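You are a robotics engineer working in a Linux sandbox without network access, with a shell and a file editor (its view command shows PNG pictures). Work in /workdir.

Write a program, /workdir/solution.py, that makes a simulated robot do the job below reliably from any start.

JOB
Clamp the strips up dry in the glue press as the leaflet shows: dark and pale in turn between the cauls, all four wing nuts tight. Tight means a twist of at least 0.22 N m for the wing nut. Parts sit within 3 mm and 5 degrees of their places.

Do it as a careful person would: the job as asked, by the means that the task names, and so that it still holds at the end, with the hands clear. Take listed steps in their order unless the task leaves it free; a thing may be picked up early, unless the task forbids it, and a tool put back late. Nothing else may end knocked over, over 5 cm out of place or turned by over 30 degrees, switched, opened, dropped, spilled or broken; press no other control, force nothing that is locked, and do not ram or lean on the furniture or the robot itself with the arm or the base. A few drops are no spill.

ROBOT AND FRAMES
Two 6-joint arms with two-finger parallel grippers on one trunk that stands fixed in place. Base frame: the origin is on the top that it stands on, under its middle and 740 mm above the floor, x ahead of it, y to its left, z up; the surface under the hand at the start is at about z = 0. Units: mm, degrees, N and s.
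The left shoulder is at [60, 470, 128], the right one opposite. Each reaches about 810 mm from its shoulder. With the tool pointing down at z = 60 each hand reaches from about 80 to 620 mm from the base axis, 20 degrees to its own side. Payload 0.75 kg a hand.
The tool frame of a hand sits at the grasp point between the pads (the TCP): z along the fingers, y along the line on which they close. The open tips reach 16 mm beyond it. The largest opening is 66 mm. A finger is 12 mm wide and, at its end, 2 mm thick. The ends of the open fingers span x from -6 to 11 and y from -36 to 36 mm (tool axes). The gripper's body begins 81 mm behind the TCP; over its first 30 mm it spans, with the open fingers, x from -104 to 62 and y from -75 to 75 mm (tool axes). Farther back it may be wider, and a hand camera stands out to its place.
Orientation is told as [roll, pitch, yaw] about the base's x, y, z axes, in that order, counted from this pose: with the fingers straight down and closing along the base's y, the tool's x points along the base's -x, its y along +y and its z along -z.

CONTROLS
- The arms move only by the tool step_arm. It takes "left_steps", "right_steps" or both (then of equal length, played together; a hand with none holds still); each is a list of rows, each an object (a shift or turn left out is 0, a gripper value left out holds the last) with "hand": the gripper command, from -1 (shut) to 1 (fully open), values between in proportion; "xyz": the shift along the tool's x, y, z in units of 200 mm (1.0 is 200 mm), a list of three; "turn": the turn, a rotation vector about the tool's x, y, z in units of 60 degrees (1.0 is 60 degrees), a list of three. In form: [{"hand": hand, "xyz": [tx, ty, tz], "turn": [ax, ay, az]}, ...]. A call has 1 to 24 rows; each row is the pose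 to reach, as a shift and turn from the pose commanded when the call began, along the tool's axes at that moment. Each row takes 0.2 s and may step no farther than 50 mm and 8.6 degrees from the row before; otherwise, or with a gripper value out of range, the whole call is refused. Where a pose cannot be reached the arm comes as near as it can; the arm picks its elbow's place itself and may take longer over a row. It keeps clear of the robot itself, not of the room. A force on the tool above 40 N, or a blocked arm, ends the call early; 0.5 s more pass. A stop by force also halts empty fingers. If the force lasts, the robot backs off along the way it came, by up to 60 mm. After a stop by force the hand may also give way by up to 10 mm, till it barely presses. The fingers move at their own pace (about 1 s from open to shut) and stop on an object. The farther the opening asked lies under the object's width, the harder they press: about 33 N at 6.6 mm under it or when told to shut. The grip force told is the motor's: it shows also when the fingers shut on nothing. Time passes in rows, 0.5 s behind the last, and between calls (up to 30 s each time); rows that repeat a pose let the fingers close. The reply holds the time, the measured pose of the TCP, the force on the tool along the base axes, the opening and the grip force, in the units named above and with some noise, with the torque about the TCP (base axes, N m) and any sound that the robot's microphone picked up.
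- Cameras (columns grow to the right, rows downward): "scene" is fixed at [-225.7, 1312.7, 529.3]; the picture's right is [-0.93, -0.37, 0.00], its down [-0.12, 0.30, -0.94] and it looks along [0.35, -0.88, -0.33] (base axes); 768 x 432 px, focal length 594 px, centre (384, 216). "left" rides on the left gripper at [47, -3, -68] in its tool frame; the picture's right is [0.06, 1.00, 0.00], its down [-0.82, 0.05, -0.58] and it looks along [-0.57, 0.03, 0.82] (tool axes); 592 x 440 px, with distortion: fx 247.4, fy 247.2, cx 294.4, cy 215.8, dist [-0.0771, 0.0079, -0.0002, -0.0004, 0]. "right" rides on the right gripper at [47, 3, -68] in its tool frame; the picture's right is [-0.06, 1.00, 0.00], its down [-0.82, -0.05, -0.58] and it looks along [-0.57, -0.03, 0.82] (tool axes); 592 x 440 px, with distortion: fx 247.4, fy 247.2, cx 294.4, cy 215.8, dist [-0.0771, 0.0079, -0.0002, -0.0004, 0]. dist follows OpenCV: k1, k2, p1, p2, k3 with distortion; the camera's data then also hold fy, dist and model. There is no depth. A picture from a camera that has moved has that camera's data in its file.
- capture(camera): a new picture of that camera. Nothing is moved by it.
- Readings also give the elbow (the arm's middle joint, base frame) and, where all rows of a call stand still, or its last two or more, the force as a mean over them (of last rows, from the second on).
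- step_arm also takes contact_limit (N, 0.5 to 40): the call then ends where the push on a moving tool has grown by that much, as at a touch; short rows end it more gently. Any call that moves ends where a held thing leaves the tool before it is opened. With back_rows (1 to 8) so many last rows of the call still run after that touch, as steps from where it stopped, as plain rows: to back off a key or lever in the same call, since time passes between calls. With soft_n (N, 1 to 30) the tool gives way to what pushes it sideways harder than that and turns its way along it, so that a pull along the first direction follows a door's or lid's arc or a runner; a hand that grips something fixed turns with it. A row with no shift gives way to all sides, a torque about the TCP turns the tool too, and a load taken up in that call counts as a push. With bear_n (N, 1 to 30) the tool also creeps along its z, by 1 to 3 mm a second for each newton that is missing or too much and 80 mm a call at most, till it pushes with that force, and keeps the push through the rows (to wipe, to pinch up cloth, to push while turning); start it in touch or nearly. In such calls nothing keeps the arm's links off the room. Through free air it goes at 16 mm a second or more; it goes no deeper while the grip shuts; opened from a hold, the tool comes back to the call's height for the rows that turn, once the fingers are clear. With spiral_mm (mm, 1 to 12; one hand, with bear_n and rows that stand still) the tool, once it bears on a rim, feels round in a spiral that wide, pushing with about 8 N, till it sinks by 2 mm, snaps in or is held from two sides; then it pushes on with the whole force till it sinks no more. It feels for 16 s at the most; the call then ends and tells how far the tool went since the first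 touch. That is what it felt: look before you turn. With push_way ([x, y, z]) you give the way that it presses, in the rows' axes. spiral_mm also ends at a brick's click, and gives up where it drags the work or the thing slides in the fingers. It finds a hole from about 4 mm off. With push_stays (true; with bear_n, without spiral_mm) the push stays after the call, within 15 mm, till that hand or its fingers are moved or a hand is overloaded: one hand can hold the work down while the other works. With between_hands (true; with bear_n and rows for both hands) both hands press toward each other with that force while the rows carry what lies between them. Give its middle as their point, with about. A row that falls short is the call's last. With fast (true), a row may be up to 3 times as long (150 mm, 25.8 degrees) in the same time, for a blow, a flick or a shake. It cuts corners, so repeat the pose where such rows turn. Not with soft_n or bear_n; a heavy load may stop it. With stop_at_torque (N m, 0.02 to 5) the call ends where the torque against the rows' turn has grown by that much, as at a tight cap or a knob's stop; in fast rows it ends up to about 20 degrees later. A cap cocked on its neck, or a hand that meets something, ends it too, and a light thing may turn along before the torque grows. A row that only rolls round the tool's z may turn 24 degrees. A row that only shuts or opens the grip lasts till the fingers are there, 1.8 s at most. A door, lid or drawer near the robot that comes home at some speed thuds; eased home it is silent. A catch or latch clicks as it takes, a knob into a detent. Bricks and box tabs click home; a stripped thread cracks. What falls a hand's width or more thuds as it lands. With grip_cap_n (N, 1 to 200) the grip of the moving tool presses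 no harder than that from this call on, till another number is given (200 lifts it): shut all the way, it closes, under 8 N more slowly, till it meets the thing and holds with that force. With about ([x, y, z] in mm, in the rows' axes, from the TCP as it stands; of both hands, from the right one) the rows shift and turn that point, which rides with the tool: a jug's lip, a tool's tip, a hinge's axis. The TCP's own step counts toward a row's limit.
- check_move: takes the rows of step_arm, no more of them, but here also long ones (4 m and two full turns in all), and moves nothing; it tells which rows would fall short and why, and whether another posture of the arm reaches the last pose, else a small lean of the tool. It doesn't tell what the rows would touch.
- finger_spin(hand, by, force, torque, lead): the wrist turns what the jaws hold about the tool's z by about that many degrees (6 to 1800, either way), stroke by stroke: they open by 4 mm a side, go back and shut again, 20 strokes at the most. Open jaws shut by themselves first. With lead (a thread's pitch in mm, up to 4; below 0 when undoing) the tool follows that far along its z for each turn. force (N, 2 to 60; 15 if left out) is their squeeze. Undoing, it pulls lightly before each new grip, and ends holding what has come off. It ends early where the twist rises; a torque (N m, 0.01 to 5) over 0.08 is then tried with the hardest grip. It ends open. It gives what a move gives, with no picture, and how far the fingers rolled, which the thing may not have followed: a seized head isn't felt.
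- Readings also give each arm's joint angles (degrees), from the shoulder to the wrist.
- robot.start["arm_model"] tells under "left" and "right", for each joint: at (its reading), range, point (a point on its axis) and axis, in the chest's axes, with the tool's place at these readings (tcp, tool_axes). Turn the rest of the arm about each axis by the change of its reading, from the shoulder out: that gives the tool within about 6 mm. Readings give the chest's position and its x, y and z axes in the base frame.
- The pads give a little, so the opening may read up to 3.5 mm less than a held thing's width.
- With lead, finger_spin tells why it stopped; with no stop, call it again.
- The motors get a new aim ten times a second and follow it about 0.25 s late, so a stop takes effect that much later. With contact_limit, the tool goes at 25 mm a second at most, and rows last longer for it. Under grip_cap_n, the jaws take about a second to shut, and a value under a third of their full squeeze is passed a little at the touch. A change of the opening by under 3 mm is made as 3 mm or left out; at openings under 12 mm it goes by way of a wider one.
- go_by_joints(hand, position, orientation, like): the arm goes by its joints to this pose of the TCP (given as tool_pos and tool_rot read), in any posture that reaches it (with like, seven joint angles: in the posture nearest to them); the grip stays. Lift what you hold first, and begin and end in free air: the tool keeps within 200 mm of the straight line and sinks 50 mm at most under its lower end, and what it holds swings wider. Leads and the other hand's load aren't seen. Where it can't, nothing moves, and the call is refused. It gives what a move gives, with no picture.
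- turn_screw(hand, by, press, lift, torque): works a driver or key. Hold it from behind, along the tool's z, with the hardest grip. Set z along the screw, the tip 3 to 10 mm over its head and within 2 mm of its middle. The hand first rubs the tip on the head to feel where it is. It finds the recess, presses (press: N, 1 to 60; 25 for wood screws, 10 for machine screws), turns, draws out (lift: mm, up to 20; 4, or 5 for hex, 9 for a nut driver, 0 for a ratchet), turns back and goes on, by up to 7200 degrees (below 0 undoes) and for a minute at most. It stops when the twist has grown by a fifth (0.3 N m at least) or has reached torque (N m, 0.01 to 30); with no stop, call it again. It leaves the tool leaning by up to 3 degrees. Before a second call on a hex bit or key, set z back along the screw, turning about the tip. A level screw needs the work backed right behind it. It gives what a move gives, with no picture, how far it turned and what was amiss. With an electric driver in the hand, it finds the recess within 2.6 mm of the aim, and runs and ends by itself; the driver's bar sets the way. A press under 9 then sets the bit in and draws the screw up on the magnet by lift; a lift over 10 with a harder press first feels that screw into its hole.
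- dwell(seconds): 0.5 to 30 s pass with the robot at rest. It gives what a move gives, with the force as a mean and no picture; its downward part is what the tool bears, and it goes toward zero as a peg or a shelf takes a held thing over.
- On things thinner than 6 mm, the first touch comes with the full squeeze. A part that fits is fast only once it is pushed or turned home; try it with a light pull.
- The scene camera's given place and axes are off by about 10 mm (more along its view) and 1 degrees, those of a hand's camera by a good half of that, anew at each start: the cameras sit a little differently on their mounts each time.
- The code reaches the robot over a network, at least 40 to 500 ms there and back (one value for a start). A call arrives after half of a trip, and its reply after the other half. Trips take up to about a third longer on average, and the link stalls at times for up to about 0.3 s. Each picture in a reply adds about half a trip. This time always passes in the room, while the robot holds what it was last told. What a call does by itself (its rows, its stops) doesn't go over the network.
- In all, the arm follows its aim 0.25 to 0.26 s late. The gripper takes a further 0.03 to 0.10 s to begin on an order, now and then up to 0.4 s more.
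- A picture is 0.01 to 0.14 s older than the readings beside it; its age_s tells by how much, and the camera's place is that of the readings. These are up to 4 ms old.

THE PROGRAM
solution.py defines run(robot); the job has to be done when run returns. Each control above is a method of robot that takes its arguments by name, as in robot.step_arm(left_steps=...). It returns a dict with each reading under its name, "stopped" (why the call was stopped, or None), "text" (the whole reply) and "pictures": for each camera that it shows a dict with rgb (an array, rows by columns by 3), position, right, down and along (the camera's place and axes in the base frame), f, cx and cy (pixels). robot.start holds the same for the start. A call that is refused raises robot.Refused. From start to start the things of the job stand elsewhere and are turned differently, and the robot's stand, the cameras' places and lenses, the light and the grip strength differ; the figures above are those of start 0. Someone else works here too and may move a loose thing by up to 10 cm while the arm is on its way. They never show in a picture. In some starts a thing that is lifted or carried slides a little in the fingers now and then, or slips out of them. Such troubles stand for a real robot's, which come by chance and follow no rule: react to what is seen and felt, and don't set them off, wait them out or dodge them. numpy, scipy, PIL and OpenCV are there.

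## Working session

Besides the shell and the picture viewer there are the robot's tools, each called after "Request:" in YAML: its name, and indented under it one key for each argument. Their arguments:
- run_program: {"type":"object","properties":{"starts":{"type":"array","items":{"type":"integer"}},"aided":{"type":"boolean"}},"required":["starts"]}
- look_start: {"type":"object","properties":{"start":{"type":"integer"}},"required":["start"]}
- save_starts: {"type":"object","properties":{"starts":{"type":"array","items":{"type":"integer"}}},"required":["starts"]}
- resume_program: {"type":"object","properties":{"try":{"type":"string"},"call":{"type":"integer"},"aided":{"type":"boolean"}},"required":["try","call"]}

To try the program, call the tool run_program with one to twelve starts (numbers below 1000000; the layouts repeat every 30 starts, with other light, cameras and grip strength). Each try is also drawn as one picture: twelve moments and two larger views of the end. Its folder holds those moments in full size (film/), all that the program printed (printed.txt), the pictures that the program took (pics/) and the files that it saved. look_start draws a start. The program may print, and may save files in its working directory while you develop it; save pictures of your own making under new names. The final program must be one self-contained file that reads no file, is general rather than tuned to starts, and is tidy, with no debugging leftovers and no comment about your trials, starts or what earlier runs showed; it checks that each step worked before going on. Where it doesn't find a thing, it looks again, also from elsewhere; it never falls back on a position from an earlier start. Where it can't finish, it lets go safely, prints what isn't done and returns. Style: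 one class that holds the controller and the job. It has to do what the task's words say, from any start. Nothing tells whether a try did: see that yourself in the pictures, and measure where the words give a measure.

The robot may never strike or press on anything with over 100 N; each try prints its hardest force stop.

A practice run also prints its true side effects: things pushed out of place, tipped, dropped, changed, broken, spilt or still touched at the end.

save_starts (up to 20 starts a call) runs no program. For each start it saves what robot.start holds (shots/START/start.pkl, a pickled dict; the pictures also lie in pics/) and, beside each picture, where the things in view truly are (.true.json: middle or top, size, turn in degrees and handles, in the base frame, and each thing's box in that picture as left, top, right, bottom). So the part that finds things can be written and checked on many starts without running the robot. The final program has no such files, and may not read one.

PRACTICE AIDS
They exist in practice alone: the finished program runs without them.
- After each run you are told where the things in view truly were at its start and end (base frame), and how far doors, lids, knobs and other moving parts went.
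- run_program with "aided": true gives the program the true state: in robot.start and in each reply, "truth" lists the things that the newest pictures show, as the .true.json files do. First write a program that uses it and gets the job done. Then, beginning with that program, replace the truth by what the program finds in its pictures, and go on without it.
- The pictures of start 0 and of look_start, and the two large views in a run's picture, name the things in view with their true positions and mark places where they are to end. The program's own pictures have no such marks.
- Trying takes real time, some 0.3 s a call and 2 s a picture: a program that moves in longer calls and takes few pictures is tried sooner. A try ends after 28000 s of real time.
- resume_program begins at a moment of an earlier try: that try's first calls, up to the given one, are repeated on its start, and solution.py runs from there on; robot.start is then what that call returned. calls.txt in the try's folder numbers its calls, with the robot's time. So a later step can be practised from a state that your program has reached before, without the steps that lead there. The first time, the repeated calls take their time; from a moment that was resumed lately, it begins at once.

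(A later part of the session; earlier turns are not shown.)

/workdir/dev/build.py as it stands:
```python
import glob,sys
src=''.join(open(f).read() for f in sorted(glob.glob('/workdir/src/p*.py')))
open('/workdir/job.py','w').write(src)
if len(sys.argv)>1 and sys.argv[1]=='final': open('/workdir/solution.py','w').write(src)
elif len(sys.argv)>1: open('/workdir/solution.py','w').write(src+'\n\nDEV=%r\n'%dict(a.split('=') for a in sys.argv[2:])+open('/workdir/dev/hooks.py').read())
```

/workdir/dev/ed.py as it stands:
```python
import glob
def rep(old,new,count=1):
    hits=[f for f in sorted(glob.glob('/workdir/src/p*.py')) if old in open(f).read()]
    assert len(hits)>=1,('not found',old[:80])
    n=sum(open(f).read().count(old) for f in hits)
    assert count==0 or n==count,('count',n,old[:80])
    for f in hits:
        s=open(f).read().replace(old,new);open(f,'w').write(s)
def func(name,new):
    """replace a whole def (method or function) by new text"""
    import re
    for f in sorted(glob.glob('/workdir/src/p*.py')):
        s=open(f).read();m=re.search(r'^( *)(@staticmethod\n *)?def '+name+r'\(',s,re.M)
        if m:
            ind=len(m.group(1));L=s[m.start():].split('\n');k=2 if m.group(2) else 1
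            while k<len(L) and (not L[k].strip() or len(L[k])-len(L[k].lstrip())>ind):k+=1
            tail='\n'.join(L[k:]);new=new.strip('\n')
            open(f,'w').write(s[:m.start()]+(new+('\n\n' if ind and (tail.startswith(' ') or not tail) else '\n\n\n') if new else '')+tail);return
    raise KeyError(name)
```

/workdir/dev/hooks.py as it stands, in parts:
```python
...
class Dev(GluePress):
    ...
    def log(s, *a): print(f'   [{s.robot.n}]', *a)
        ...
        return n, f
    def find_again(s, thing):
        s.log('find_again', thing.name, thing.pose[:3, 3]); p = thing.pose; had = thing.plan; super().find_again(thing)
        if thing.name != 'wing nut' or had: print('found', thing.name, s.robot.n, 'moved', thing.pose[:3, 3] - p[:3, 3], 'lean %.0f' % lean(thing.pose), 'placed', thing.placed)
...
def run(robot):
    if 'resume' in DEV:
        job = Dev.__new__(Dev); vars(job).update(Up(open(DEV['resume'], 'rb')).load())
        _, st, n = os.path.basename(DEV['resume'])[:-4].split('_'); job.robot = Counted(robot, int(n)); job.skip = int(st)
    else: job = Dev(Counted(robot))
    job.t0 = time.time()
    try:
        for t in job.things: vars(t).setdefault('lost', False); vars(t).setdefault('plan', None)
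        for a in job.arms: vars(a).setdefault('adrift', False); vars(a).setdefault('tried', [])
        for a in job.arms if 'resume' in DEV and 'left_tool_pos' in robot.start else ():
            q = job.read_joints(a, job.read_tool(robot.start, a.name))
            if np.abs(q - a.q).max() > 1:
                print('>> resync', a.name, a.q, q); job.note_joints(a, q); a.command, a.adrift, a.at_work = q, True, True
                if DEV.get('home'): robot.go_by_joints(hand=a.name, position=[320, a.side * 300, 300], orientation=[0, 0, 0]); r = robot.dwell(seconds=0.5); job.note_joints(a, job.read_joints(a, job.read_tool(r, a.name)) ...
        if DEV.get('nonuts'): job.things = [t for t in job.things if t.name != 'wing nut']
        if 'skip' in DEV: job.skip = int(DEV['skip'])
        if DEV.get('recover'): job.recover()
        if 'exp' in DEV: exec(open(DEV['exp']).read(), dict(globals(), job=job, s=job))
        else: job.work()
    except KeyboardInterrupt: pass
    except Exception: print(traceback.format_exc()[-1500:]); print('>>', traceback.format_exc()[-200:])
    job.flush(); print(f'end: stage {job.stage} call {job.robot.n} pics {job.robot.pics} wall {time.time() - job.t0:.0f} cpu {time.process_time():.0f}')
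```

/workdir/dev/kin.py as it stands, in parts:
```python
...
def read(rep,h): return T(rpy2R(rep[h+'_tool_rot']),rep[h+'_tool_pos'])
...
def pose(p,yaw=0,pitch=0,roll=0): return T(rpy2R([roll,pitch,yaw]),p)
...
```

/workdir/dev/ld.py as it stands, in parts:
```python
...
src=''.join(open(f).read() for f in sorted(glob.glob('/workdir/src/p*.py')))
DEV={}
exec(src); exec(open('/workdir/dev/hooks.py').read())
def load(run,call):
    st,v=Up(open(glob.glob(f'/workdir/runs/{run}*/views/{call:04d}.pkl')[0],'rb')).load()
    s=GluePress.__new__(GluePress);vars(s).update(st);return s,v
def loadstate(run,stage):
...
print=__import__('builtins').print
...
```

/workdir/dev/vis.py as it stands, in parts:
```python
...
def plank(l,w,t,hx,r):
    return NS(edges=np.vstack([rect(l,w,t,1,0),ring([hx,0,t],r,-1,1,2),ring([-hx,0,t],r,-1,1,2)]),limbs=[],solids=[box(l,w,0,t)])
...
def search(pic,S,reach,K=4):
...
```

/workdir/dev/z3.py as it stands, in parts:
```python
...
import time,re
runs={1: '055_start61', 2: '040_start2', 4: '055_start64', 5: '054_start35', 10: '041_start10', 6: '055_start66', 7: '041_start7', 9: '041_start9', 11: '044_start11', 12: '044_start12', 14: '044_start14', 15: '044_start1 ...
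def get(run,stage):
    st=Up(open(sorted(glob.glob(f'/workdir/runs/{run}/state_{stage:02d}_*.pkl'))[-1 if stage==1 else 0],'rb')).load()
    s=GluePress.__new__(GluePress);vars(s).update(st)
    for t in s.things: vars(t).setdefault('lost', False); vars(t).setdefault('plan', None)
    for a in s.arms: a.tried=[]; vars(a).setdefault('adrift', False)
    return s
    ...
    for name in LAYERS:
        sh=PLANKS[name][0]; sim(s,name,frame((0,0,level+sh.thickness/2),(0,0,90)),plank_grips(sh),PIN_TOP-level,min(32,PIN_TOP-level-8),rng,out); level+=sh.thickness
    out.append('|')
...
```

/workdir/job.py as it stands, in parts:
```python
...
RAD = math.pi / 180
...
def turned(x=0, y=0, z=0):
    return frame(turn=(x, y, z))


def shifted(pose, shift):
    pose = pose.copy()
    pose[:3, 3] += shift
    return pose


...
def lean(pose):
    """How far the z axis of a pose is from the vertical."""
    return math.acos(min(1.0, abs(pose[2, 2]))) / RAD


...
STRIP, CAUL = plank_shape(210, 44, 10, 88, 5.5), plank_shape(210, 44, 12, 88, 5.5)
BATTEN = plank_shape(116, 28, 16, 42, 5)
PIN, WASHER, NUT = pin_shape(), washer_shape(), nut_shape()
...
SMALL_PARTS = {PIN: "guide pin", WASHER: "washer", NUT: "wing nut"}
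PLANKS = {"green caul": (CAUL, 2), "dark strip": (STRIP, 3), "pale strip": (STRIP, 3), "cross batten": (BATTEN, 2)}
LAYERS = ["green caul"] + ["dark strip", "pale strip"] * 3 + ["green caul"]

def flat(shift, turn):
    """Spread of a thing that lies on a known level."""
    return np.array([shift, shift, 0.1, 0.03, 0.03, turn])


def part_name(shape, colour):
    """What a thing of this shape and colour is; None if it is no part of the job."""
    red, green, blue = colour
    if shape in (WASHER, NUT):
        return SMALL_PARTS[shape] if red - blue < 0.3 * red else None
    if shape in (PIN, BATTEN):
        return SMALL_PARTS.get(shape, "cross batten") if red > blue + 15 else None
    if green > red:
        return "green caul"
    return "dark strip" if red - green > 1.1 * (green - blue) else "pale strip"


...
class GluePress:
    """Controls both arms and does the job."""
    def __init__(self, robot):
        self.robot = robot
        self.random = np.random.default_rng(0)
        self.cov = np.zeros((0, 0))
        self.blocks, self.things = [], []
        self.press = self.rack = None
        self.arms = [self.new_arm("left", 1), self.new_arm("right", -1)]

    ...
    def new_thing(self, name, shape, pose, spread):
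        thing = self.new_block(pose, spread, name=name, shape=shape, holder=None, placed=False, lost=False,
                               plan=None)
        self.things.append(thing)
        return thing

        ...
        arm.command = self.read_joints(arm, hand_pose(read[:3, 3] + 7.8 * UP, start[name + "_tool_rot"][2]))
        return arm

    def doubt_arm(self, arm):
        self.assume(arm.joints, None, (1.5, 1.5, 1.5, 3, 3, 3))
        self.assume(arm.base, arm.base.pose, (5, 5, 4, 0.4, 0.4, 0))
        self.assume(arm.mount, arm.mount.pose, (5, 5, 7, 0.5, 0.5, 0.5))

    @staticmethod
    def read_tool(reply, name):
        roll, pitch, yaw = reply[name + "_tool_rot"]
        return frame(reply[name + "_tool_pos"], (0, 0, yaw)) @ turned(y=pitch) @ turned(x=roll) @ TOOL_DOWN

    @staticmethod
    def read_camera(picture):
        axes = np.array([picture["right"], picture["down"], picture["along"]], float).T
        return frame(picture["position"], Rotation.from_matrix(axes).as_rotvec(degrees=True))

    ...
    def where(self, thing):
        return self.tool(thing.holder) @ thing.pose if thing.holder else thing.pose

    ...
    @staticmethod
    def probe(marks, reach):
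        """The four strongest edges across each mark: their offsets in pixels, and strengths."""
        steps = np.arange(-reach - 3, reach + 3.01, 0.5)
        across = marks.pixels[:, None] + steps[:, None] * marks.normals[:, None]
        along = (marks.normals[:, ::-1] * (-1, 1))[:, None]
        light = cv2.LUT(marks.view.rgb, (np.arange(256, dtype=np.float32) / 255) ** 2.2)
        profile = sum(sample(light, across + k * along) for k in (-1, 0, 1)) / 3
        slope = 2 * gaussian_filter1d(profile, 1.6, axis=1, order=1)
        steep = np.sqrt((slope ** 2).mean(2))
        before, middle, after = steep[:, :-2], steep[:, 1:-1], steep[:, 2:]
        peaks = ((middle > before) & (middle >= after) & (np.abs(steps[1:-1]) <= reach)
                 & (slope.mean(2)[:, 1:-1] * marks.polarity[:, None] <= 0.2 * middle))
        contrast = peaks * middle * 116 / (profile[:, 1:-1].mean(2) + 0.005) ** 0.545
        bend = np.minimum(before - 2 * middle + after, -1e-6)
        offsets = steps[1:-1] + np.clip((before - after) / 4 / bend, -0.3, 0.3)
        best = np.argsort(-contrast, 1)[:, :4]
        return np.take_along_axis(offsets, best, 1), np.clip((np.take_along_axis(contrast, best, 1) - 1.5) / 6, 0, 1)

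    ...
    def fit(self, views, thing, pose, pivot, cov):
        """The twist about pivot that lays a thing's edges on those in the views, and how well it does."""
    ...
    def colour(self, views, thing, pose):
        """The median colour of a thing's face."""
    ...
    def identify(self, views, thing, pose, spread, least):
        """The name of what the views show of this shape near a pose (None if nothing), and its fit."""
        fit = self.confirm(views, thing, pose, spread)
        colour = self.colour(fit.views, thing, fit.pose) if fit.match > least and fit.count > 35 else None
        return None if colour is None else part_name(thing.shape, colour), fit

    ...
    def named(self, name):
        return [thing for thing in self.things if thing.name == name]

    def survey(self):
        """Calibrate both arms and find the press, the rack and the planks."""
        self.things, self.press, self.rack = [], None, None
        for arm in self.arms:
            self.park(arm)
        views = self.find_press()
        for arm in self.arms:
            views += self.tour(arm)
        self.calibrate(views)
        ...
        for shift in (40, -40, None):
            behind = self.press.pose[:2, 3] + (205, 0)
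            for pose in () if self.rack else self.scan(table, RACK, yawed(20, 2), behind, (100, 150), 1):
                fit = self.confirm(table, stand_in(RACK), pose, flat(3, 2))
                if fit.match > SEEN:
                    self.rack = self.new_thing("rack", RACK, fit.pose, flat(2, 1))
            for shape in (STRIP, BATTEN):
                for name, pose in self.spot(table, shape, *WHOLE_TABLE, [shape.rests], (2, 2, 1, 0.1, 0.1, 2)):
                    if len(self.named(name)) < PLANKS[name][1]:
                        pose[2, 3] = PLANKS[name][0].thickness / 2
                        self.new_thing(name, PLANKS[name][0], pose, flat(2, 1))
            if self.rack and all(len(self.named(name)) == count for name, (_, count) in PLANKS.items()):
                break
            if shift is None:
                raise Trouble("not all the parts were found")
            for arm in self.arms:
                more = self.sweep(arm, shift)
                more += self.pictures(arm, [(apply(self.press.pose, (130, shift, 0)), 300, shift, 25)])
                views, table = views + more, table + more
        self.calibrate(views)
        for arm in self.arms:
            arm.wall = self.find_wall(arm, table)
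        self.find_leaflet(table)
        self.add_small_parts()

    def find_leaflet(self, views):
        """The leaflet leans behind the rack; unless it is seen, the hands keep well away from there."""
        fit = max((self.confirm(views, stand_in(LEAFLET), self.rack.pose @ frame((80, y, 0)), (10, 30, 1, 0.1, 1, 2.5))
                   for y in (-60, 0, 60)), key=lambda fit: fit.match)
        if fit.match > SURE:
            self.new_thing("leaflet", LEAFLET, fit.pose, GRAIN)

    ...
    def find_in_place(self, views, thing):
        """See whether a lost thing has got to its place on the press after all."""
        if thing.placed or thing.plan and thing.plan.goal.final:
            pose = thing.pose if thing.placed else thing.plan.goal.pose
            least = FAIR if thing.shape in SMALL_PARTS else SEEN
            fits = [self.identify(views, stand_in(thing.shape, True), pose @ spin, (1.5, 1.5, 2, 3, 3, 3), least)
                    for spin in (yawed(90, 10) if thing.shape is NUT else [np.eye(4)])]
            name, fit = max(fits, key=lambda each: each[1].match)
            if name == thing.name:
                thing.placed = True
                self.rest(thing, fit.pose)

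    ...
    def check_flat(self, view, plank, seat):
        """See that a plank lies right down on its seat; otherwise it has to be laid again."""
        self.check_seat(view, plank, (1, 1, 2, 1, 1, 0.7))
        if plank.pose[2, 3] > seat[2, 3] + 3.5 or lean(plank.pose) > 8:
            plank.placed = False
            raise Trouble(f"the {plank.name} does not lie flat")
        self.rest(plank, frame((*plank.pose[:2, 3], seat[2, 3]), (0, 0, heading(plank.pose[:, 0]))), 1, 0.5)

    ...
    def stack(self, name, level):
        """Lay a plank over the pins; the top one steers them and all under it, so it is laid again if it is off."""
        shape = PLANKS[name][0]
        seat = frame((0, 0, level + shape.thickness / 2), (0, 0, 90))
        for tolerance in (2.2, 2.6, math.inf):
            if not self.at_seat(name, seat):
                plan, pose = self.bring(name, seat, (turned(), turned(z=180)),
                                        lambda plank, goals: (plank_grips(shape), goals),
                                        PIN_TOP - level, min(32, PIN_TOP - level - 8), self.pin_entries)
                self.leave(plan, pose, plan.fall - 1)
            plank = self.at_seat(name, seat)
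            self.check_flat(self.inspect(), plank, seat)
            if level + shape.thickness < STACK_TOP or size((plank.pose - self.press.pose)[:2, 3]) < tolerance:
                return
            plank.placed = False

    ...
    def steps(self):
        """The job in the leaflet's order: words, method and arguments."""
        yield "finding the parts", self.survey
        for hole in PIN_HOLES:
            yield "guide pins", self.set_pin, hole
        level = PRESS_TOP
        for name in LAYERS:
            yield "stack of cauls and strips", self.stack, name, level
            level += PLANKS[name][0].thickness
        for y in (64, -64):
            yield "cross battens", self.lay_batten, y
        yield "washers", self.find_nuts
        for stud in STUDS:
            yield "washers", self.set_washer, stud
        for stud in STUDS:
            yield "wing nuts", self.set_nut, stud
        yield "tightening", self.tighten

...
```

```bash
cd /workdir/dev; cat > z7.py <<'E'
exec(open('ld.py').read())
import re,collections,inspect,textwrap
cases=[]
for r in ('056_start28','055_start33','055_start66','055_start68','056_start27','056_start20','056_start29'):
    L=open(f'/workdir/runs/{r}/log.txt').read().split('\n')
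    for i,l in enumerate(L):
        m=re.search(r'\[(\d+)\] see (dark strip|green caul|washer|wing nut|guide pin)( held)?: ok (\S+) n(\d+)',l)
        if m and int(m[5])>25:
            v=max(float(x.strip('*')) for x in m[4].split('/'))
            cases.append((m[2]+('h' if m[3] else 's' if 'seated' in L[i+1] else ''),v,r,int(m[1]),m[2]))
by=collections.defaultdict(list)
for c in cases: by[c[0]].append(c)
body=src[src.index('    def probe(marks'):src.index('    @staticmethod\n    def edge_map')]
def variant(c):
    g=dict(globals()); exec(textwrap.dedent(body).replace('np.sqrt((slope ** 2).mean(2))',f'np.sqrt((slope ** 2).mean(2) + {c} * slope.var(2))'),g); return staticmethod(g['probe'])
rng=np.random.default_rng(0)
for k,C in by.items():
    C=sorted(C,key=lambda c:c[1])[:6]; res=collections.defaultdict(list)
    for _,v0,r,n,name in C:
        s,v=load(r,n)
        for c in (0,3,8):
            GluePress.probe=variant(c); s.random=np.random.default_rng(0); best=None
            for t in s.named(name):
                if bool(t.holder)!=k.endswith('h'): continue
                p=s.where(t); s.trials=[]; f=s.fit([v],t,p,p[:3,3],np.diag(np.square((2,2,2,1,1,1))))
                if f.count>25 and (best is None or abs(f.match-v0)<abs(best[0].match-v0) if c==0 else t is T): best=(f,t)
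            if best is None: break
            f,T=best; res[c,'t'].append(f.match)
            for a in (45,135,225,315):
                p=shifted(f.pose,(22 if 'strip' in k or 'caul' in k else 30)*turned(z=a)[:3,0]); g=s.fit([v],T,p,p[:3,3],np.diag(np.square((2,2,2,1,1,1))))
                if g.count>25: res[c,'f'].append(g.match)
    print(k.ljust(12),' | '.join(f'c{c} true {np.min(res[c,"t"]):.2f}/{np.mean(res[c,"t"]):.2f} false {np.mean(res[c,"f"]):.2f}/{np.max(res[c,"f"]):.2f}' for c in (0,3,8) if res[c,'f']),flush=True)
E
timeout 550 python3 z7.py
```

```text
guide pin    c0 true 0.53/0.59 false 0.18/0.36 | c3 true 0.58/0.61 false 0.18/0.35 | c8 true 0.59/0.64 false 0.19/0.35
guide pinh   c0 true 0.50/0.55 false 0.23/0.43 | c3 true 0.56/0.61 false 0.22/0.43 | c8 true 0.58/0.64 false 0.23/0.43
guide pins   c0 true 0.64/0.71 false 0.16/0.35 | c3 true 0.70/0.76 false 0.16/0.35 | c8 true 0.71/0.77 false 0.17/0.36
green caul   c0 true 0.54/0.60 false 0.17/0.24 | c3 true 0.69/0.75 false 0.18/0.24 | c8 true 0.77/0.80 false 0.19/0.29
green caulh  c0 true 0.63/0.69 false 0.17/0.30 | c3 true 0.72/0.77 false 0.18/0.35 | c8 true 0.78/0.81 false 0.18/0.35
green cauls  c0 true 0.57/0.63 false 0.17/0.24 | c3 true 0.69/0.75 false 0.17/0.24 | c8 true 0.77/0.80 false 0.18/0.25
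dark strip   c0 true 0.49/0.52 false 0.19/0.35 | c3 true 0.54/0.62 false 0.19/0.35 | c8 true 0.59/0.67 false 0.21/0.35
dark striph  c0 true 0.44/0.46 false 0.07/0.30 | c3 true 0.56/0.59 false 0.08/0.30 | c8 true 0.65/0.69 false 0.10/0.32
dark strips  c0 true 0.49/0.52 false 0.19/0.35 | c3 true 0.54/0.62 false 0.19/0.35 | c8 true 0.59/0.67 false 0.21/0.35
washer       c0 true 0.38/0.48 false 0.19/0.39 | c3 true 0.49/0.65 false 0.18/0.40 | c8 true 0.51/0.71 false 0.20/0.41
washerh      c0 true 0.42/0.48 false 0.21/0.46 | c3 true 0.47/0.50 false 0.21/0.48 | c8 true 0.50/0.52 false 0.21/0.49
washers      c0 true 0.55/0.63 false 0.22/0.35 | c3 true 0.65/0.71 false 0.23/0.44 | c8 true 0.66/0.71 false 0.24/0.45
wing nut     c0 true 0.52/0.55 false 0.15/0.36 | c3 true 0.56/0.58 false 0.16/0.37 | c8 true 0.58/0.61 false 0.17/0.37
wing nuth    c0 true 0.50/0.53 false 0.16/0.40 | c3 true 0.53/0.57 false 0.16/0.32 | c8 true 0.55/0.60 false 0.18/0.47
```

```bash
cd /workdir/dev; grep -n "PLANKS\[" ../src/*.py | cut -c1-170; cat > e5.py <<'E'
exec(open('ed.py').read())
rep("steep = np.sqrt((slope ** 2).mean(2))","steep = np.sqrt((slope ** 2).mean(2) + 5 * slope.var(2))")
rep('''"""The four strongest edges across each mark: their offsets in pixels, and strengths."""''','''"""The four strongest edges across each mark, where hue counts most: their offsets in pixels, and strengths."""''')
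rep('''PLANKS = {"green caul": (CAUL, 2), "dark strip": (STRIP, 3), "pale strip": (STRIP, 3), "cross batten": (BATTEN, 2)}
''','''PLANKS = {"green caul": CAUL, "dark strip": STRIP, "pale strip": STRIP, "cross batten": BATTEN}
PLANK_COUNTS = {CAUL: 2, STRIP: 6, BATTEN: 2}
''')
func('part_name','''
def darkness(colour):
    """A measure that is greater for the dark, reddish wood than for the pale, yellowish one."""
    red, green, blue = colour
    return math.atan2(red - green, green - blue) / RAD - 30 * math.log((green + 1) / 100)


def part_name(shape, colour, dark_from):
    """What a thing of this shape and colour is; None if it is no part of the job."""
    red, green, blue = colour
    if shape in (WASHER, NUT):
        return SMALL_PARTS[shape] if red - blue < 0.3 * red else None
    if shape in (PIN, BATTEN):
        return SMALL_PARTS.get(shape, "cross batten") if red > blue + 15 else None
    if green > red:
        return "green caul"
    return "dark strip" if darkness(colour) > dark_from else "pale strip"
''')
rep('part_name(thing.shape, colour), fit','part_name(thing.shape, colour, self.dark_from), fit')
rep('''        self.press = self.rack = None
''','''        self.press, self.rack, self.dark_from = None, None, 44.0
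''')
rep('''                    if len(self.named(name)) < PLANKS[name][1]:
                        pose[2, 3] = PLANKS[name][0].thickness / 2
                        self.new_thing(name, PLANKS[name][0], pose, flat(2, 1))
            if self.rack and all(len(self.named(name)) == count for name, (_, count) in PLANKS.items()):
''','''                    if len(self.shaped(PLANKS[name])) < PLANK_COUNTS[PLANKS[name]]:
                        pose[2, 3] = PLANKS[name].thickness / 2
                        self.new_thing(name, PLANKS[name], pose, flat(2, 1))
            if self.rack and all(len(self.shaped(shape)) == count for shape, count in PLANK_COUNTS.items()):
''')
rep('''        self.find_leaflet(table)
''','''        self.sort_strips(table)
        self.find_leaflet(table)
''')
rep('''    def survey(self):''','''    def shaped(self, shape):
        return [thing for thing in self.things if thing.shape is shape]

    def survey(self):''')
rep('''    def find_leaflet(self, views):''','''    def sort_strips(self, views):
        """Light and cameras shift the colours, so the darker half of the strips are the dark ones."""
        shades = {strip: darkness(self.colour(views, strip, strip.pose)) for strip in self.shaped(STRIP)}
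        self.dark_from = np.median(list(shades.values()))
        for strip, shade in shades.items():
            strip.name = "dark strip" if shade > self.dark_from else "pale strip"

    def find_leaflet(self, views):''')
rep("shape = PLANKS[name][0]","shape = PLANKS[name]")
rep("level += PLANKS[name][0].thickness","level += PLANKS[name].thickness")
rep('''            if name == thing.name:
                thing.placed = True''','''            if name == thing.name and (name not in PLANKS or abs(fit.pose[2, 3] - pose[2, 3]) < 3.5):
                thing.placed = True''')
rep('''        if plank.pose[2, 3] > seat[2, 3] + 3.5 or lean(plank.pose) > 8:
            plank.placed = False
''','''        if abs(plank.pose[2, 3] - seat[2, 3]) > 3.5 or lean(plank.pose) > 8:
            plank.placed, plank.lost, plank.plan = False, True, None
''')
E
python3 e5.py; sed -i 's/PLANKS\[name\]\[0\]/PLANKS[name]/' z3.py
python3 - <<'E'
s=open('/workdir/dev/hooks.py').read()
s=s.replace("        for a in job.arms: vars(a).setdefault('adrift', False)","        vars(job).setdefault('dark_from', 44.0)\n        for a in job.arms: vars(a).setdefault('adrift', False)")
s=s.replace("    def find_again(s, thing):","    def sort_strips(s, views):\n        super().sort_strips(views); s.log('shades', sorted(round(darkness(s.colour(views, t, t.pose))) for t in s.shaped(STRIP)))\n    def find_again(s, thing):")
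open('/workdir/dev/hooks.py','w').write(s)
s=open('/workdir/dev/ld.py').read()
s=s.replace("vars(s).update(st);","vars(s).update({'dark_from':44.0,**st});")
open('/workdir/dev/ld.py','w').write(s)
E
python3 build.py; python3 lint.py; python3 build.py dev resume=/workdir/runs/056_start26/state_06_232.pkl recover=1 last=8
```

```text
../src/p7_find.py:126:                    if len(self.named(name)) < PLANKS[name][1]:
../src/p7_find.py:127:                        pose[2, 3] = PLANKS[name][0].thickness / 2
../src/p7_find.py:128:                        self.new_thing(name, PLANKS[name][0], pose, flat(2, 1))
../src/p9_job.py:85:        shape = PLANKS[name][0]
../src/p9_job.py:277:            level += PLANKS[name][0].thickness
unused def run
2009 lines
```

Request:
resume_program:
  try: "056_start26"
  call: 232

```text
start 26: the program ran to its end; ended at 623 s after 79 calls; force stops 0; side effects: none; picture: runs/058_start26/film.png
truly, at the start (base frame, mm): green caul middle [288.0, 86.0, 6.0], turned 0.0 degrees; dark strip middle [261.0, 149.0, 5.0], turned 0.0 degrees; pale strip middle [236.0, -368.0, 5.0], turned 4.0 degrees; dark strip middle [193.0, 229.0, 5.0], turned 1.0 degrees; pale strip middle [288.0, -434.0, 5.0], turned 0.0 degrees; dark strip middle [234.0, 338.0, 5.0], turned 3.0 degrees; pale strip middle [442.0, -522.0, 5.0], turned 86.0 degrees; green caul middle [286.0, -280.0, 6.0], turned -5.0 degrees; cross batten middle [340.0, -39.0, 8.0], turned -82.0 degrees; cross batten middle [353.0, -174.0, 8.0], turned -90.0 degrees; guide pin middle [448.0, 40.0, 54.0], turned -90.0 degrees; guide pin middle [448.0, -240.0, 54.0], turned -90.0 degrees; wide washer middle [420.0, -7.0, 28.0], turned -90.0 degrees; wide washer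 middle [420.0, -69.0, 28.0], turned -90.0 degrees; wide washer middle [420.0, -131.0, 28.0], turned -90.0 degrees; wide washer middle [420.0, -193.0, 28.0], turned -90.0 degrees
truly, at the end (base frame, mm): green caul middle [288.0, 86.0, 6.0], turned 0.0 degrees; dark strip middle [243.0, -100.0, 45.0], turned -90.0 degrees; pale strip middle [243.0, -100.0, 55.0], turned 90.0 degrees; pale strip middle [243.0, -102.0, 75.0], turned 90.0 degrees; dark strip middle [244.0, -101.0, 65.0], turned -90.0 degrees; pale strip middle [442.0, -522.0, 5.0], turned 86.0 degrees; green caul middle [243.0, -100.0, 34.0], turned 90.0 degrees; cross batten middle [340.0, -39.0, 8.0], turned -82.0 degrees; cross batten middle [353.0, -174.0, 8.0], turned -90.0 degrees; guide pin middle [243.0, -13.0, 57.0], turned -123.0 degrees; guide pin middle [243.0, -189.0, 57.0], turned -101.0 degrees; wide washer middle [420.0, -7.0, 28.0], turned -90.0 degrees; wide washer middle [420.0, -69.0, 28.0], turned -90.0 degrees; wide washer middle [420.0, -131.0, 28.0], turned -90.0 degrees; wide washer middle [420.0, -193.0, 28.0], turned -90.0 degrees; wing nut middle [470.0, -7.0, 30.0], turned 0.0 degrees
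>> resync left [69.74 29.89 49.79  2.99 86.03 -5.21] [ 68.82  42.33  29.97   8.6   91.12 -25.33]
end: stage 9 call 311 pics 17 wall 64 cpu 13
```

```bash
cd /workdir; grep -v -e settle runs/058_start26/log.txt | cut -c1-200 | head -24; sed -n 228,236p runs/058_start26/calls.txt;  sed -n 228,236p runs/056_start26/calls.txt
```

```text
>> resync left [69.74 29.89 49.79  2.99 86.03 -5.21] [ 68.82  42.33  29.97   8.6   91.12 -25.33]
   [232] recover
   [234] grip 43.2 force 30.9
   [238] see dark strip held: ok 0.81*/0.82/0.82 n195 twist [ 0.03 -0.02 -0.1   0.18  0.05  0.03]
   [245] see dark strip: ok 0.87 n186 twist [-0.   -2.16  0.27  0.05  0.03 -0.45]
== stage 7 persist ['stack', 'dark strip', 60.0] call 245 wall 10 cpu 2
   [245] plan dark strip: left cost 3.9 gap 4.8 fall 0 open 55 | at [260. 340.  19.] lean 25 q6 83 str 192 -> at [ 245. -116.   79.] lean 25 q6 -30 str 554 (0.7s)
   [247] see dark strip: ok 0.87 n167 twist [ 1.25 -1.05  0.22  0.04 -0.08 -0.12]
   [249] see dark strip: ok 0.87 n182 twist [ 0.15 -0.21  0.17 -0.01  0.08 -0.  ]
   [256] grip 43.2 force 30.9
   [258] see dark strip held: ok 0.81*/0.81/0.82 n187 twist [ 0.27 -0.23  1.01  0.02 -0.09  0.01]
   [261] see dark strip held: ok 0.17/0.84*/0.84 n189 twist [-0.08 -0.35 -1.91 -3.4   0.17 -0.02]
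   [269] see dark strip held: ok 0.85*/0.86/0.85 n190 twist [-0.03  0.14 -0.04 -0.08 -0.07  0.06]
   [273] see dark strip held: ok 0.84*/0.84/0.85 n190 twist [-0.02  0.   -0.02 -0.02  0.02  0.01]
   [275] see dark strip held: ok 0.84*/0.85/0.85 n189 twist [-0.02  0.02 -0.01 -0.02  0.01  0.01]
   [275] poke True off [ 0.83 -1.05 -6.46] lean 0.6
   [282] see dark strip: ok 0.77 n225 twist [ 0.54 -0.07 -0.16  0.43 -0.13  0.23]
   [282] see guide pin: ok 0.67 n30 twist [ 0.16  0.26  0.01 -0.74  0.46 -0.03]
   [282] see guide pin: ok 0.79 n31 twist [-0.06  0.28 -0.08 -0.73 -0.25 -0.02]
   [282] see dark strip: ok 0.74 n230 twist [-0.01 -0.51 -0.03  0.6  -0.39  0.1 ]
   [282] seated dark strip [ 0.54 -1.8  64.88] lean 1.1
== stage 8 persist ['stack', 'pale strip', 70.0] call 282 wall 41 cpu 8
   [282] plan pale strip: right cost 0.8 gap 4.8 fall 4.0 open 55 | at [ 289. -435.   17.] lean 0 q6 11 str 251 -> at [245. -96.  87.] lean 0 q6 -24 str 447 (0.4s)
   [285] see pale strip: ok 0.87 n220 twist [ 0.33 -0.15 -0.02  0.02 -0.12  0.  ]
228 464.9 s step_arm
229 466.5 s step_arm
230 468.8 s step_arm
231 469.0 s capture
232 477.6 s step_arm
233 479.3 s step_arm
234 480.2 s step_arm
235 482.7 s step_arm
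236 489.1 s step_arm
228 464.9 s step_arm
229 466.5 s step_arm
230 468.8 s step_arm
231 469.0 s capture
232 477.1 s step_arm
233 478.8 s step_arm
234 479.9 s step_arm
235 482.1 s step_arm
236 487.0 s step_arm
```

```bash
cd /workdir/dev; python3 build.py dev last=13
```

```text
(no output)
```

Request:
run_program:
  starts: [57,59,56,54,41,42,30,55]

```text
start 57: the program ran to its end; ended at 942 s after 413 calls; force stops 0; side effects: none; picture: runs/059_start57/film.png
truly, at the start (base frame, mm): green caul middle [317.0, 95.0, 6.0], turned 3.0 degrees; dark strip middle [345.0, 168.0, 5.0], turned 1.0 degrees; pale strip middle [363.0, -352.0, 5.0], turned 0.0 degrees; dark strip middle [354.0, 265.0, 5.0], turned -3.0 degrees; pale strip middle [378.0, -470.0, 5.0], turned 9.0 degrees; dark strip middle [399.0, 409.0, 5.0], turned -163.0 degrees; pale strip middle [248.0, -575.0, 5.0], turned -6.0 degrees; green caul middle [336.0, -285.0, 6.0], turned -2.0 degrees; cross batten middle [373.0, -23.0, 8.0], turned -90.0 degrees; cross batten middle [390.0, -174.0, 8.0], turned -80.0 degrees; guide pin middle [498.0, 40.0, 54.0], turned -90.0 degrees; guide pin middle [498.0, -240.0, 54.0], turned -90.0 degrees; wide washer middle [470.0, -7.0, 28.0], turned -90.0 degrees; wide washer middle [470.0, -69.0, 28.0], turned -90.0 degrees; wide washer middle [470.0, -131.0, 28.0], turned -90.0 degrees; wide washer middle [470.0, -193.0, 28.0], turned -90.0 degrees
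truly, at the end (base frame, mm): green caul middle [293.0, -100.0, 106.0], turned -90.0 degrees; dark strip middle [293.0, -99.0, 45.0], turned -90.0 degrees; pale strip middle [293.0, -99.0, 55.0], turned 90.0 degrees; dark strip middle [293.0, -99.0, 65.0], turned -90.0 degrees; pale strip middle [293.0, -100.0, 75.0], turned 90.0 degrees; dark strip middle [294.0, -100.0, 85.0], turned 90.0 degrees; pale strip middle [293.0, -100.0, 95.0], turned 90.0 degrees; green caul middle [293.0, -100.0, 34.0], turned 90.0 degrees; cross batten middle [293.0, -36.0, 120.0], turned 0.0 degrees; cross batten middle [294.0, -164.0, 120.0], turned 0.0 degrees; guide pin middle [293.0, -188.0, 57.0], turned -101.0 degrees; wide washer middle [470.0, -7.0, 28.0], turned -90.0 degrees; wide washer middle [470.0, -69.0, 28.0], turned -90.0 degrees; wide washer middle [470.0, -131.0, 28.0], turned -90.0 degrees; wide washer middle [470.0, -193.0, 28.0], turned -90.0 degrees; wing nut middle [520.0, -7.0, 30.0], turned 0.0 degrees
>> slid 362 cross batten asked [29.11 33.56  0.14] got [21.3  23.1  -0.07] open 4
end: stage 14 call 413 pics 120 wall 616 cpu 123

start 59: the program ran to its end; ended at 899 s after 430 calls; force stops 0; side effects: none; picture: runs/059_start59/film.png
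truly, at the start (base frame, mm): green caul middle [282.0, 86.0, 6.0], turned -1.0 degrees; dark strip middle [330.0, 160.0, 5.0], turned 1.0 degrees; pale strip middle [318.0, -361.0, 5.0], turned -6.0 degrees; dark strip middle [275.0, 241.0, 5.0], turned -7.0 degrees; pale strip middle [295.0, -433.0, 5.0], turned -1.0 degrees; dark strip middle [288.0, 376.0, 5.0], turned 178.0 degrees; pale strip middle [247.0, -570.0, 5.0], turned 54.0 degrees; green caul middle [177.0, -285.0, 6.0], turned -2.0 degrees; cross batten middle [334.0, -30.0, 8.0], turned -86.0 degrees; cross batten middle [358.0, -163.0, 8.0], turned -95.0 degrees; guide pin middle [448.0, 40.0, 54.0], turned -90.0 degrees; guide pin middle [448.0, -240.0, 54.0], turned -90.0 degrees; wide washer middle [420.0, -7.0, 28.0], turned -90.0 degrees; wide washer middle [420.0, -69.0, 28.0], turned -90.0 degrees; wide washer middle [420.0, -131.0, 28.0], turned -90.0 degrees; wide washer middle [420.0, -193.0, 28.0], turned -90.0 degrees
truly, at the end (base frame, mm): green caul middle [243.0, -100.0, 34.0], turned -90.0 degrees; dark strip middle [243.0, -101.0, 45.0], turned -90.0 degrees; pale strip middle [244.0, -100.0, 55.0], turned 90.0 degrees; dark strip middle [244.0, -100.0, 65.0], turned -90.0 degrees; pale strip middle [244.0, -101.0, 75.0], turned 90.0 degrees; dark strip middle [243.0, -101.0, 85.0], turned 90.0 degrees; pale strip middle [244.0, -101.0, 95.0], turned 90.0 degrees; green caul middle [244.0, -100.0, 106.0], turned 90.0 degrees; cross batten middle [243.0, -36.0, 120.0], turned 180.0 degrees; cross batten middle [243.0, -164.0, 120.0], turned 179.0 degrees; guide pin middle [243.0, -188.0, 57.0], turned -101.0 degrees; wide washer middle [420.0, -7.0, 28.0], turned -90.0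 degrees; wide washer middle [420.0, -69.0, 28.0], turned -90.0 degrees; wide washer middle [420.0, -131.0, 28.0], turned -90.0 degrees; wide washer middle [420.0, -193.0, 28.0], turned -90.0 degrees; wing nut middle [470.0, -7.0, 30.0], turned 0.0 degrees
>> slid 374 cross batten asked [19.27 26.11  0.02] got [26.15 36.84 -0.05] open 4
end: stage 14 call 430 pics 119 wall 633 cpu 137

start 56: the program ran to its end; ended at 915 s after 457 calls; force stops 0; side effects: none; picture: runs/059_start56/film.png
truly, at the start (base frame, mm): green caul middle [288.0, 86.0, 6.0], turned 0.0 degrees; dark strip middle [261.0, 150.0, 5.0], turned 0.0 degrees; pale strip middle [236.0, -367.0, 5.0], turned 4.0 degrees; dark strip middle [193.0, 229.0, 5.0], turned 1.0 degrees; pale strip middle [288.0, -434.0, 5.0], turned 0.0 degrees; dark strip middle [234.0, 338.0, 5.0], turned 3.0 degrees; pale strip middle [442.0, -522.0, 5.0], turned 86.0 degrees; green caul middle [286.0, -280.0, 6.0], turned -5.0 degrees; cross batten middle [340.0, -39.0, 8.0], turned -82.0 degrees; cross batten middle [353.0, -174.0, 8.0], turned -90.0 degrees; guide pin middle [448.0, 40.0, 54.0], turned -90.0 degrees; guide pin middle [448.0, -240.0, 54.0], turned -90.0 degrees; wide washer middle [420.0, -7.0, 28.0], turned -90.0 degrees; wide washer middle [420.0, -69.0, 28.0], turned -90.0 degrees; wide washer middle [420.0, -131.0, 28.0], turned -90.0 degrees; wide washer middle [420.0, -193.0, 28.0], turned -90.0 degrees
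truly, at the end (base frame, mm): green caul middle [243.0, -99.0, 34.0], turned -90.0 degrees; dark strip middle [243.0, -99.0, 45.0], turned -90.0 degrees; pale strip middle [242.0, -99.0, 55.0], turned 90.0 degrees; dark strip middle [243.0, -100.0, 65.0], turned -90.0 degrees; pale strip middle [242.0, -101.0, 75.0], turned 90.0 degrees; dark strip middle [242.0, -100.0, 85.0], turned 90.0 degrees; pale strip middle [242.0, -99.0, 95.0], turned -90.0 degrees; green caul middle [242.0, -100.0, 106.0], turned 90.0 degrees; cross batten middle [243.0, -37.0, 120.0], turned 0.0 degrees; cross batten middle [244.0, -164.0, 120.0], turned 0.0 degrees; guide pin middle [243.0, -12.0, 57.0], turned -124.0 degrees; guide pin middle [243.0, -188.0, 57.0], turned -101.0 degrees; wide washer middle [420.0, -7.0, 28.0], turned -90.0 degrees; wide washer middle [420.0, -69.0, 28.0], turned -90.0 degrees; wide washer middle [420.0, -131.0, 28.0], turned -90.0 degrees; wide washer middle [420.0, -193.0, 28.0], turned -90.0 degrees
   [140] !! stopped in row 7 (right hand): the held thing left the tool; the commanded pose is now the measured one | []
Trying again, as the right arm was stopped.
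found green caul 149 moved [ -2.33  -1.71 -35.26] lean 2 placed False
end: stage 14 call 457 pics 125 wall 671 cpu 153

start 54: the program ran to its end; ended at 859 s after 425 calls; force stops 0; side effects: none; picture: runs/059_start54/film.png
truly, at the start (base frame, mm): green caul middle [231.0, 126.0, 6.0], turned -4.0 degrees; dark strip middle [273.0, 201.0, 5.0], turned -3.0 degrees; pale strip middle [288.0, -310.0, 5.0], turned 0.0 degrees; dark strip middle [250.0, 321.0, 5.0], turned 11.0 degrees; pale strip middle [335.0, -384.0, 5.0], turned 2.0 degrees; dark strip middle [308.0, 421.0, 5.0], turned -3.0 degrees; pale strip middle [351.0, -530.0, 5.0], turned 133.0 degrees; green caul middle [317.0, -253.0, 6.0], turned 180.0 degrees; cross batten middle [477.0, 258.0, 8.0], turned 117.0 degrees; cross batten middle [340.0, -138.0, 8.0], turned -102.0 degrees; guide pin middle [445.0, 88.0, 54.0], turned -90.0 degrees; guide pin middle [444.0, -192.0, 54.0], turned -90.0 degrees; wide washer middle [417.0, 41.0, 28.0], turned -90.0 degrees; wide washer middle [417.0, -21.0, 28.0], turned -90.0 degrees; wide washer middle [417.0, -83.0, 28.0], turned -90.0 degrees; wide washer middle [416.0, -145.0, 28.0], turned -90.0 degrees
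truly, at the end (base frame, mm): green caul middle [242.0, -50.0, 34.0], turned -90.0 degrees; dark strip middle [242.0, -51.0, 45.0], turned -90.0 degrees; pale strip middle [242.0, -50.0, 55.0], turned 90.0 degrees; dark strip middle [242.0, -51.0, 65.0], turned -90.0 degrees; pale strip middle [242.0, -50.0, 75.0], turned 90.0 degrees; dark strip middle [242.0, -49.0, 85.0], turned -90.0 degrees; pale strip middle [242.0, -49.0, 95.0], turned -90.0 degrees; green caul middle [243.0, -51.0, 106.0], turned -90.0 degrees; cross batten middle [243.0, 14.0, 120.0], turned -180.0 degrees; cross batten middle [244.0, -114.0, 120.0], turned -180.0 degrees; guide pin middle [242.0, 38.0, 57.0], turned -101.0 degrees; guide pin middle [243.0, -138.0, 57.0], turned -101.0 degrees; wide washer middle [417.0, 41.0, 28.0], turned -90.0 degrees; wide washer middle [417.0, -21.0, 28.0], turned -90.0 degrees; wide washer middle [417.0, -83.0, 28.0], turned -90.0 degrees; wide washer middle [417.0, -145.0, 28.0], turned -90.0 degrees
found pale strip 201 moved [-100.56    4.21   -0.19] lean 2 placed False
end: stage 14 call 425 pics 121 wall 645 cpu 148

start 41: the program ran to its end; ended at 890 s after 451 calls; force stops 0; side effects: none; picture: runs/059_start41/film.png
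truly, at the start (base frame, mm): green caul middle [325.0, 89.0, 6.0], turned 1.0 degrees; dark strip middle [361.0, 165.0, 5.0], turned 177.0 degrees; pale strip middle [263.0, -349.0, 5.0], turned 10.0 degrees; dark strip middle [393.0, 255.0, 5.0], turned -10.0 degrees; pale strip middle [288.0, -434.0, 5.0], turned 0.0 degrees; dark strip middle [247.0, 358.0, 5.0], turned -6.0 degrees; pale strip middle [314.0, -579.0, 5.0], turned -23.0 degrees; green caul middle [235.0, -258.0, 6.0], turned -8.0 degrees; cross batten middle [337.0, -60.0, 8.0], turned -90.0 degrees; cross batten middle [483.0, -429.0, 8.0], turned -128.0 degrees; guide pin middle [448.0, 40.0, 54.0], turned -90.0 degrees; guide pin middle [448.0, -240.0, 54.0], turned -90.0 degrees; wide washer middle [420.0, -7.0, 28.0], turned -90.0 degrees; wide washer middle [420.0, -69.0, 28.0], turned -90.0 degrees; wide washer middle [420.0, -131.0, 28.0], turned -90.0 degrees; wide washer middle [420.0, -193.0, 28.0], turned -90.0 degrees
truly, at the end (base frame, mm): green caul middle [243.0, -100.0, 34.0], turned -90.0 degrees; dark strip middle [243.0, -100.0, 45.0], turned 90.0 degrees; pale strip middle [243.0, -99.0, 55.0], turned 90.0 degrees; dark strip middle [242.0, -99.0, 65.0], turned -90.0 degrees; pale strip middle [242.0, -99.0, 75.0], turned 90.0 degrees; dark strip middle [242.0, -99.0, 85.0], turned -90.0 degrees; pale strip middle [241.0, -100.0, 95.0], turned 90.0 degrees; green caul middle [242.0, -100.0, 106.0], turned 90.0 degrees; cross batten middle [243.0, -37.0, 120.0], turned 0.0 degrees; cross batten middle [243.0, -163.0, 120.0], turned -180.0 degrees; guide pin middle [242.0, -188.0, 57.0], turned -101.0 degrees; wide washer middle [420.0, -7.0, 28.0], turned -90.0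 degrees; wide washer middle [420.0, -69.0, 28.0], turned -90.0 degrees; wide washer middle [420.0, -131.0, 28.0], turned -90.0 degrees; wide washer middle [420.0, -193.0, 28.0], turned -90.0 degrees; wing nut middle [470.0, -7.0, 30.0], turned 0.0 degrees
>> slid 362 green caul asked [-13.05 -42.09  -0.15] got [-10.31 -30.43  -0.04] open 40
>> slid 396 cross batten asked [ 13.22 -15.44   0.09] got [ 8.38 -8.33  0.06] open 40
end: stage 14 call 451 pics 127 wall 678 cpu 157

start 42: the program ran to its end; ended at 1109 s after 442 calls; force stops 0; side effects: none; picture: runs/059_start42/film.png
truly, at the start (base frame, mm): green caul middle [260.0, 57.0, 6.0], turned 13.0 degrees; dark strip middle [343.0, 169.0, 5.0], turned -3.0 degrees; pale strip middle [308.0, -354.0, 5.0], turned 7.0 degrees; dark strip middle [363.0, 245.0, 5.0], turned 2.0 degrees; pale strip middle [343.0, -481.0, 5.0], turned -4.0 degrees; dark strip middle [280.0, 312.0, 5.0], turned 2.0 degrees; pale strip middle [375.0, -596.0, 5.0], turned -164.0 degrees; green caul middle [210.0, -277.0, 6.0], turned 2.0 degrees; cross batten middle [396.0, -100.0, 8.0], turned -99.0 degrees; cross batten middle [504.0, -323.0, 8.0], turned -111.0 degrees; guide pin middle [503.0, 60.0, 54.0], turned -89.0 degrees; guide pin middle [506.0, -220.0, 54.0], turned -89.0 degrees; wide washer middle [475.0, 13.0, 28.0], turned -89.0 degrees; wide washer middle [476.0, -49.0, 28.0], turned -89.0 degrees; wide washer middle [477.0, -111.0, 28.0], turned -89.0 degrees; wide washer middle [478.0, -173.0, 28.0], turned -89.0 degrees
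truly, at the end (base frame, mm): green caul middle [292.0, -99.0, 106.0], turned -90.0 degrees; dark strip middle [294.0, -100.0, 45.0], turned -90.0 degrees; pale strip middle [294.0, -101.0, 55.0], turned 90.0 degrees; dark strip middle [293.0, -100.0, 65.0], turned -90.0 degrees; pale strip middle [294.0, -100.0, 75.0], turned 90.0 degrees; dark strip middle [293.0, -99.0, 85.0], turned -90.0 degrees; pale strip middle [293.0, -100.0, 95.0], turned -90.0 degrees; green caul middle [294.0, -101.0, 34.0], turned 90.0 degrees; cross batten middle [293.0, -35.0, 120.0], turned -180.0 degrees; cross batten middle [294.0, -165.0, 120.0], turned 180.0 degrees; guide pin middle [293.0, -188.0, 57.0], turned -101.0 degrees; wide washer middle [475.0, 13.0, 28.0], turned -89.0 degrees; wide washer middle [476.0, -49.0, 28.0], turned -89.0 degrees; wide washer middle [477.0, -111.0, 28.0], turned -89.0 degrees; wide washer middle [478.0, -173.0, 28.0], turned -89.0 degrees; wing nut middle [525.0, 13.0, 30.0], turned 1.0 degrees
>> slid 388 cross batten asked [10.08 17.62  0.13] got [14.04 12.36  0.14] open 40
end: stage 14 call 442 pics 123 wall 715 cpu 165

start 30: the program ran to its end; ended at 867 s after 444 calls; force stops 0; side effects: none; picture: runs/059_start30/film.png
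truly, at the start (base frame, mm): green caul middle [263.0, 175.0, 6.0], turned 1.0 degrees; dark strip middle [328.0, 257.0, 5.0], turned 3.0 degrees; pale strip middle [304.0, -261.0, 5.0], turned 4.0 degrees; dark strip middle [298.0, 332.0, 5.0], turned 5.0 degrees; pale strip middle [288.0, -334.0, 5.0], turned 0.0 degrees; dark strip middle [359.0, 498.0, 5.0], turned -117.0 degrees; pale strip middle [293.0, -448.0, 5.0], turned -152.0 degrees; green caul middle [216.0, -178.0, 6.0], turned 4.0 degrees; cross batten middle [338.0, 69.0, 8.0], turned -83.0 degrees; cross batten middle [326.0, -71.0, 8.0], turned -87.0 degrees; guide pin middle [452.0, 140.0, 54.0], turned -89.0 degrees; guide pin middle [455.0, -140.0, 54.0], turned -89.0 degrees; wide washer middle [425.0, 93.0, 28.0], turned -89.0 degrees; wide washer middle [426.0, 31.0, 28.0], turned -89.0 degrees; wide washer middle [426.0, -31.0, 28.0], turned -89.0 degrees; wide washer middle [427.0, -93.0, 28.0], turned -89.0 degrees
truly, at the end (base frame, mm): green caul middle [243.0, 0.0, 34.0], turned -90.0 degrees; dark strip middle [243.0, 0.0, 45.0], turned -90.0 degrees; pale strip middle [242.0, 1.0, 55.0], turned 90.0 degrees; dark strip middle [243.0, 0.0, 65.0], turned -90.0 degrees; pale strip middle [242.0, 0.0, 75.0], turned 90.0 degrees; dark strip middle [243.0, 0.0, 85.0], turned 90.0 degrees; pale strip middle [242.0, -1.0, 95.0], turned -90.0 degrees; green caul middle [243.0, -1.0, 106.0], turned 90.0 degrees; cross batten middle [243.0, 64.0, 120.0], turned 0.0 degrees; cross batten middle [243.0, -64.0, 120.0], turned 180.0 degrees; guide pin middle [242.0, 88.0, 57.0], turned -56.0 degrees; guide pin middle [243.0, -88.0, 57.0], turned -123.0 degrees; wide washer middle [425.0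, 93.0, 28.0], turned -89.0 degrees; wide washer middle [426.0, 31.0, 28.0], turned -89.0 degrees; wide washer middle [426.0, -31.0, 28.0], turned -89.0 degrees; wide washer middle [427.0, -93.0, 28.0], turned -89.0 degrees
>> slid 379 cross batten asked [10.05 43.26 -0.09] got [ 8.29 41.91 -0.01] open 40
>> slid 417 cross batten asked [ 30.16 -32.2    0.16] got [ 25.65 -24.66   0.12] open 40
end: stage 14 call 444 pics 120 wall 662 cpu 148

start 55: the program ran to its end; ended at 1040 s after 440 calls; force stops 0; side effects: none; picture: runs/059_start55/film.png
truly, at the start (base frame, mm): green caul middle [166.0, 168.0, 6.0], turned 17.0 degrees; dark strip middle [288.0, 260.0, 5.0], turned 0.0 degrees; pale strip middle [349.0, -266.0, 5.0], turned -175.0 degrees; dark strip middle [269.0, 321.0, 5.0], turned -179.0 degrees; pale strip middle [249.0, -378.0, 5.0], turned 1.0 degrees; dark strip middle [243.0, 475.0, 5.0], turned 74.0 degrees; pale strip middle [294.0, -455.0, 5.0], turned 3.0 degrees; green caul middle [216.0, -172.0, 6.0], turned -5.0 degrees; cross batten middle [425.0, 193.0, 8.0], turned 165.0 degrees; cross batten middle [353.0, -57.0, 8.0], turned -98.0 degrees; guide pin middle [451.0, 128.0, 54.0], turned -89.0 degrees; guide pin middle [454.0, -152.0, 54.0], turned -89.0 degrees; wide washer middle [423.0, 80.0, 28.0], turned -89.0 degrees; wide washer middle [424.0, 18.0, 28.0], turned -89.0 degrees; wide washer middle [425.0, -44.0, 28.0], turned -89.0 degrees; wide washer middle [426.0, -106.0, 28.0], turned -89.0 degrees
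truly, at the end (base frame, mm): green caul middle [243.0, 0.0, 106.0], turned 90.0 degrees; dark strip middle [244.0, 0.0, 45.0], turned -90.0 degrees; pale strip middle [244.0, 0.0, 55.0], turned -90.0 degrees; dark strip middle [244.0, 0.0, 65.0], turned 90.0 degrees; pale strip middle [244.0, 0.0, 75.0], turned 90.0 degrees; dark strip middle [244.0, 0.0, 85.0], turned -90.0 degrees; pale strip middle [243.0, -1.0, 95.0], turned 90.0 degrees; green caul middle [243.0, 0.0, 34.0], turned 90.0 degrees; cross batten middle [242.0, 64.0, 120.0], turned -180.0 degrees; cross batten middle [243.0, -64.0, 120.0], turned -180.0 degrees; guide pin middle [243.0, 88.0, 57.0], turned -57.0 degrees; guide pin middle [244.0, -88.0, 57.0], turned -124.0 degrees; wide washer middle [423.0, 80.0, 28.0], turned -89.0 degrees; wide washer middle [424.0, 18.0, 28.0], turned -89.0 degrees; wide washer middle [425.0, -44.0, 28.0], turned -89.0 degrees; wide washer middle [426.0, -106.0, 28.0], turned -89.0 degrees
end: stage 14 call 440 pics 128 wall 669 cpu 137
```

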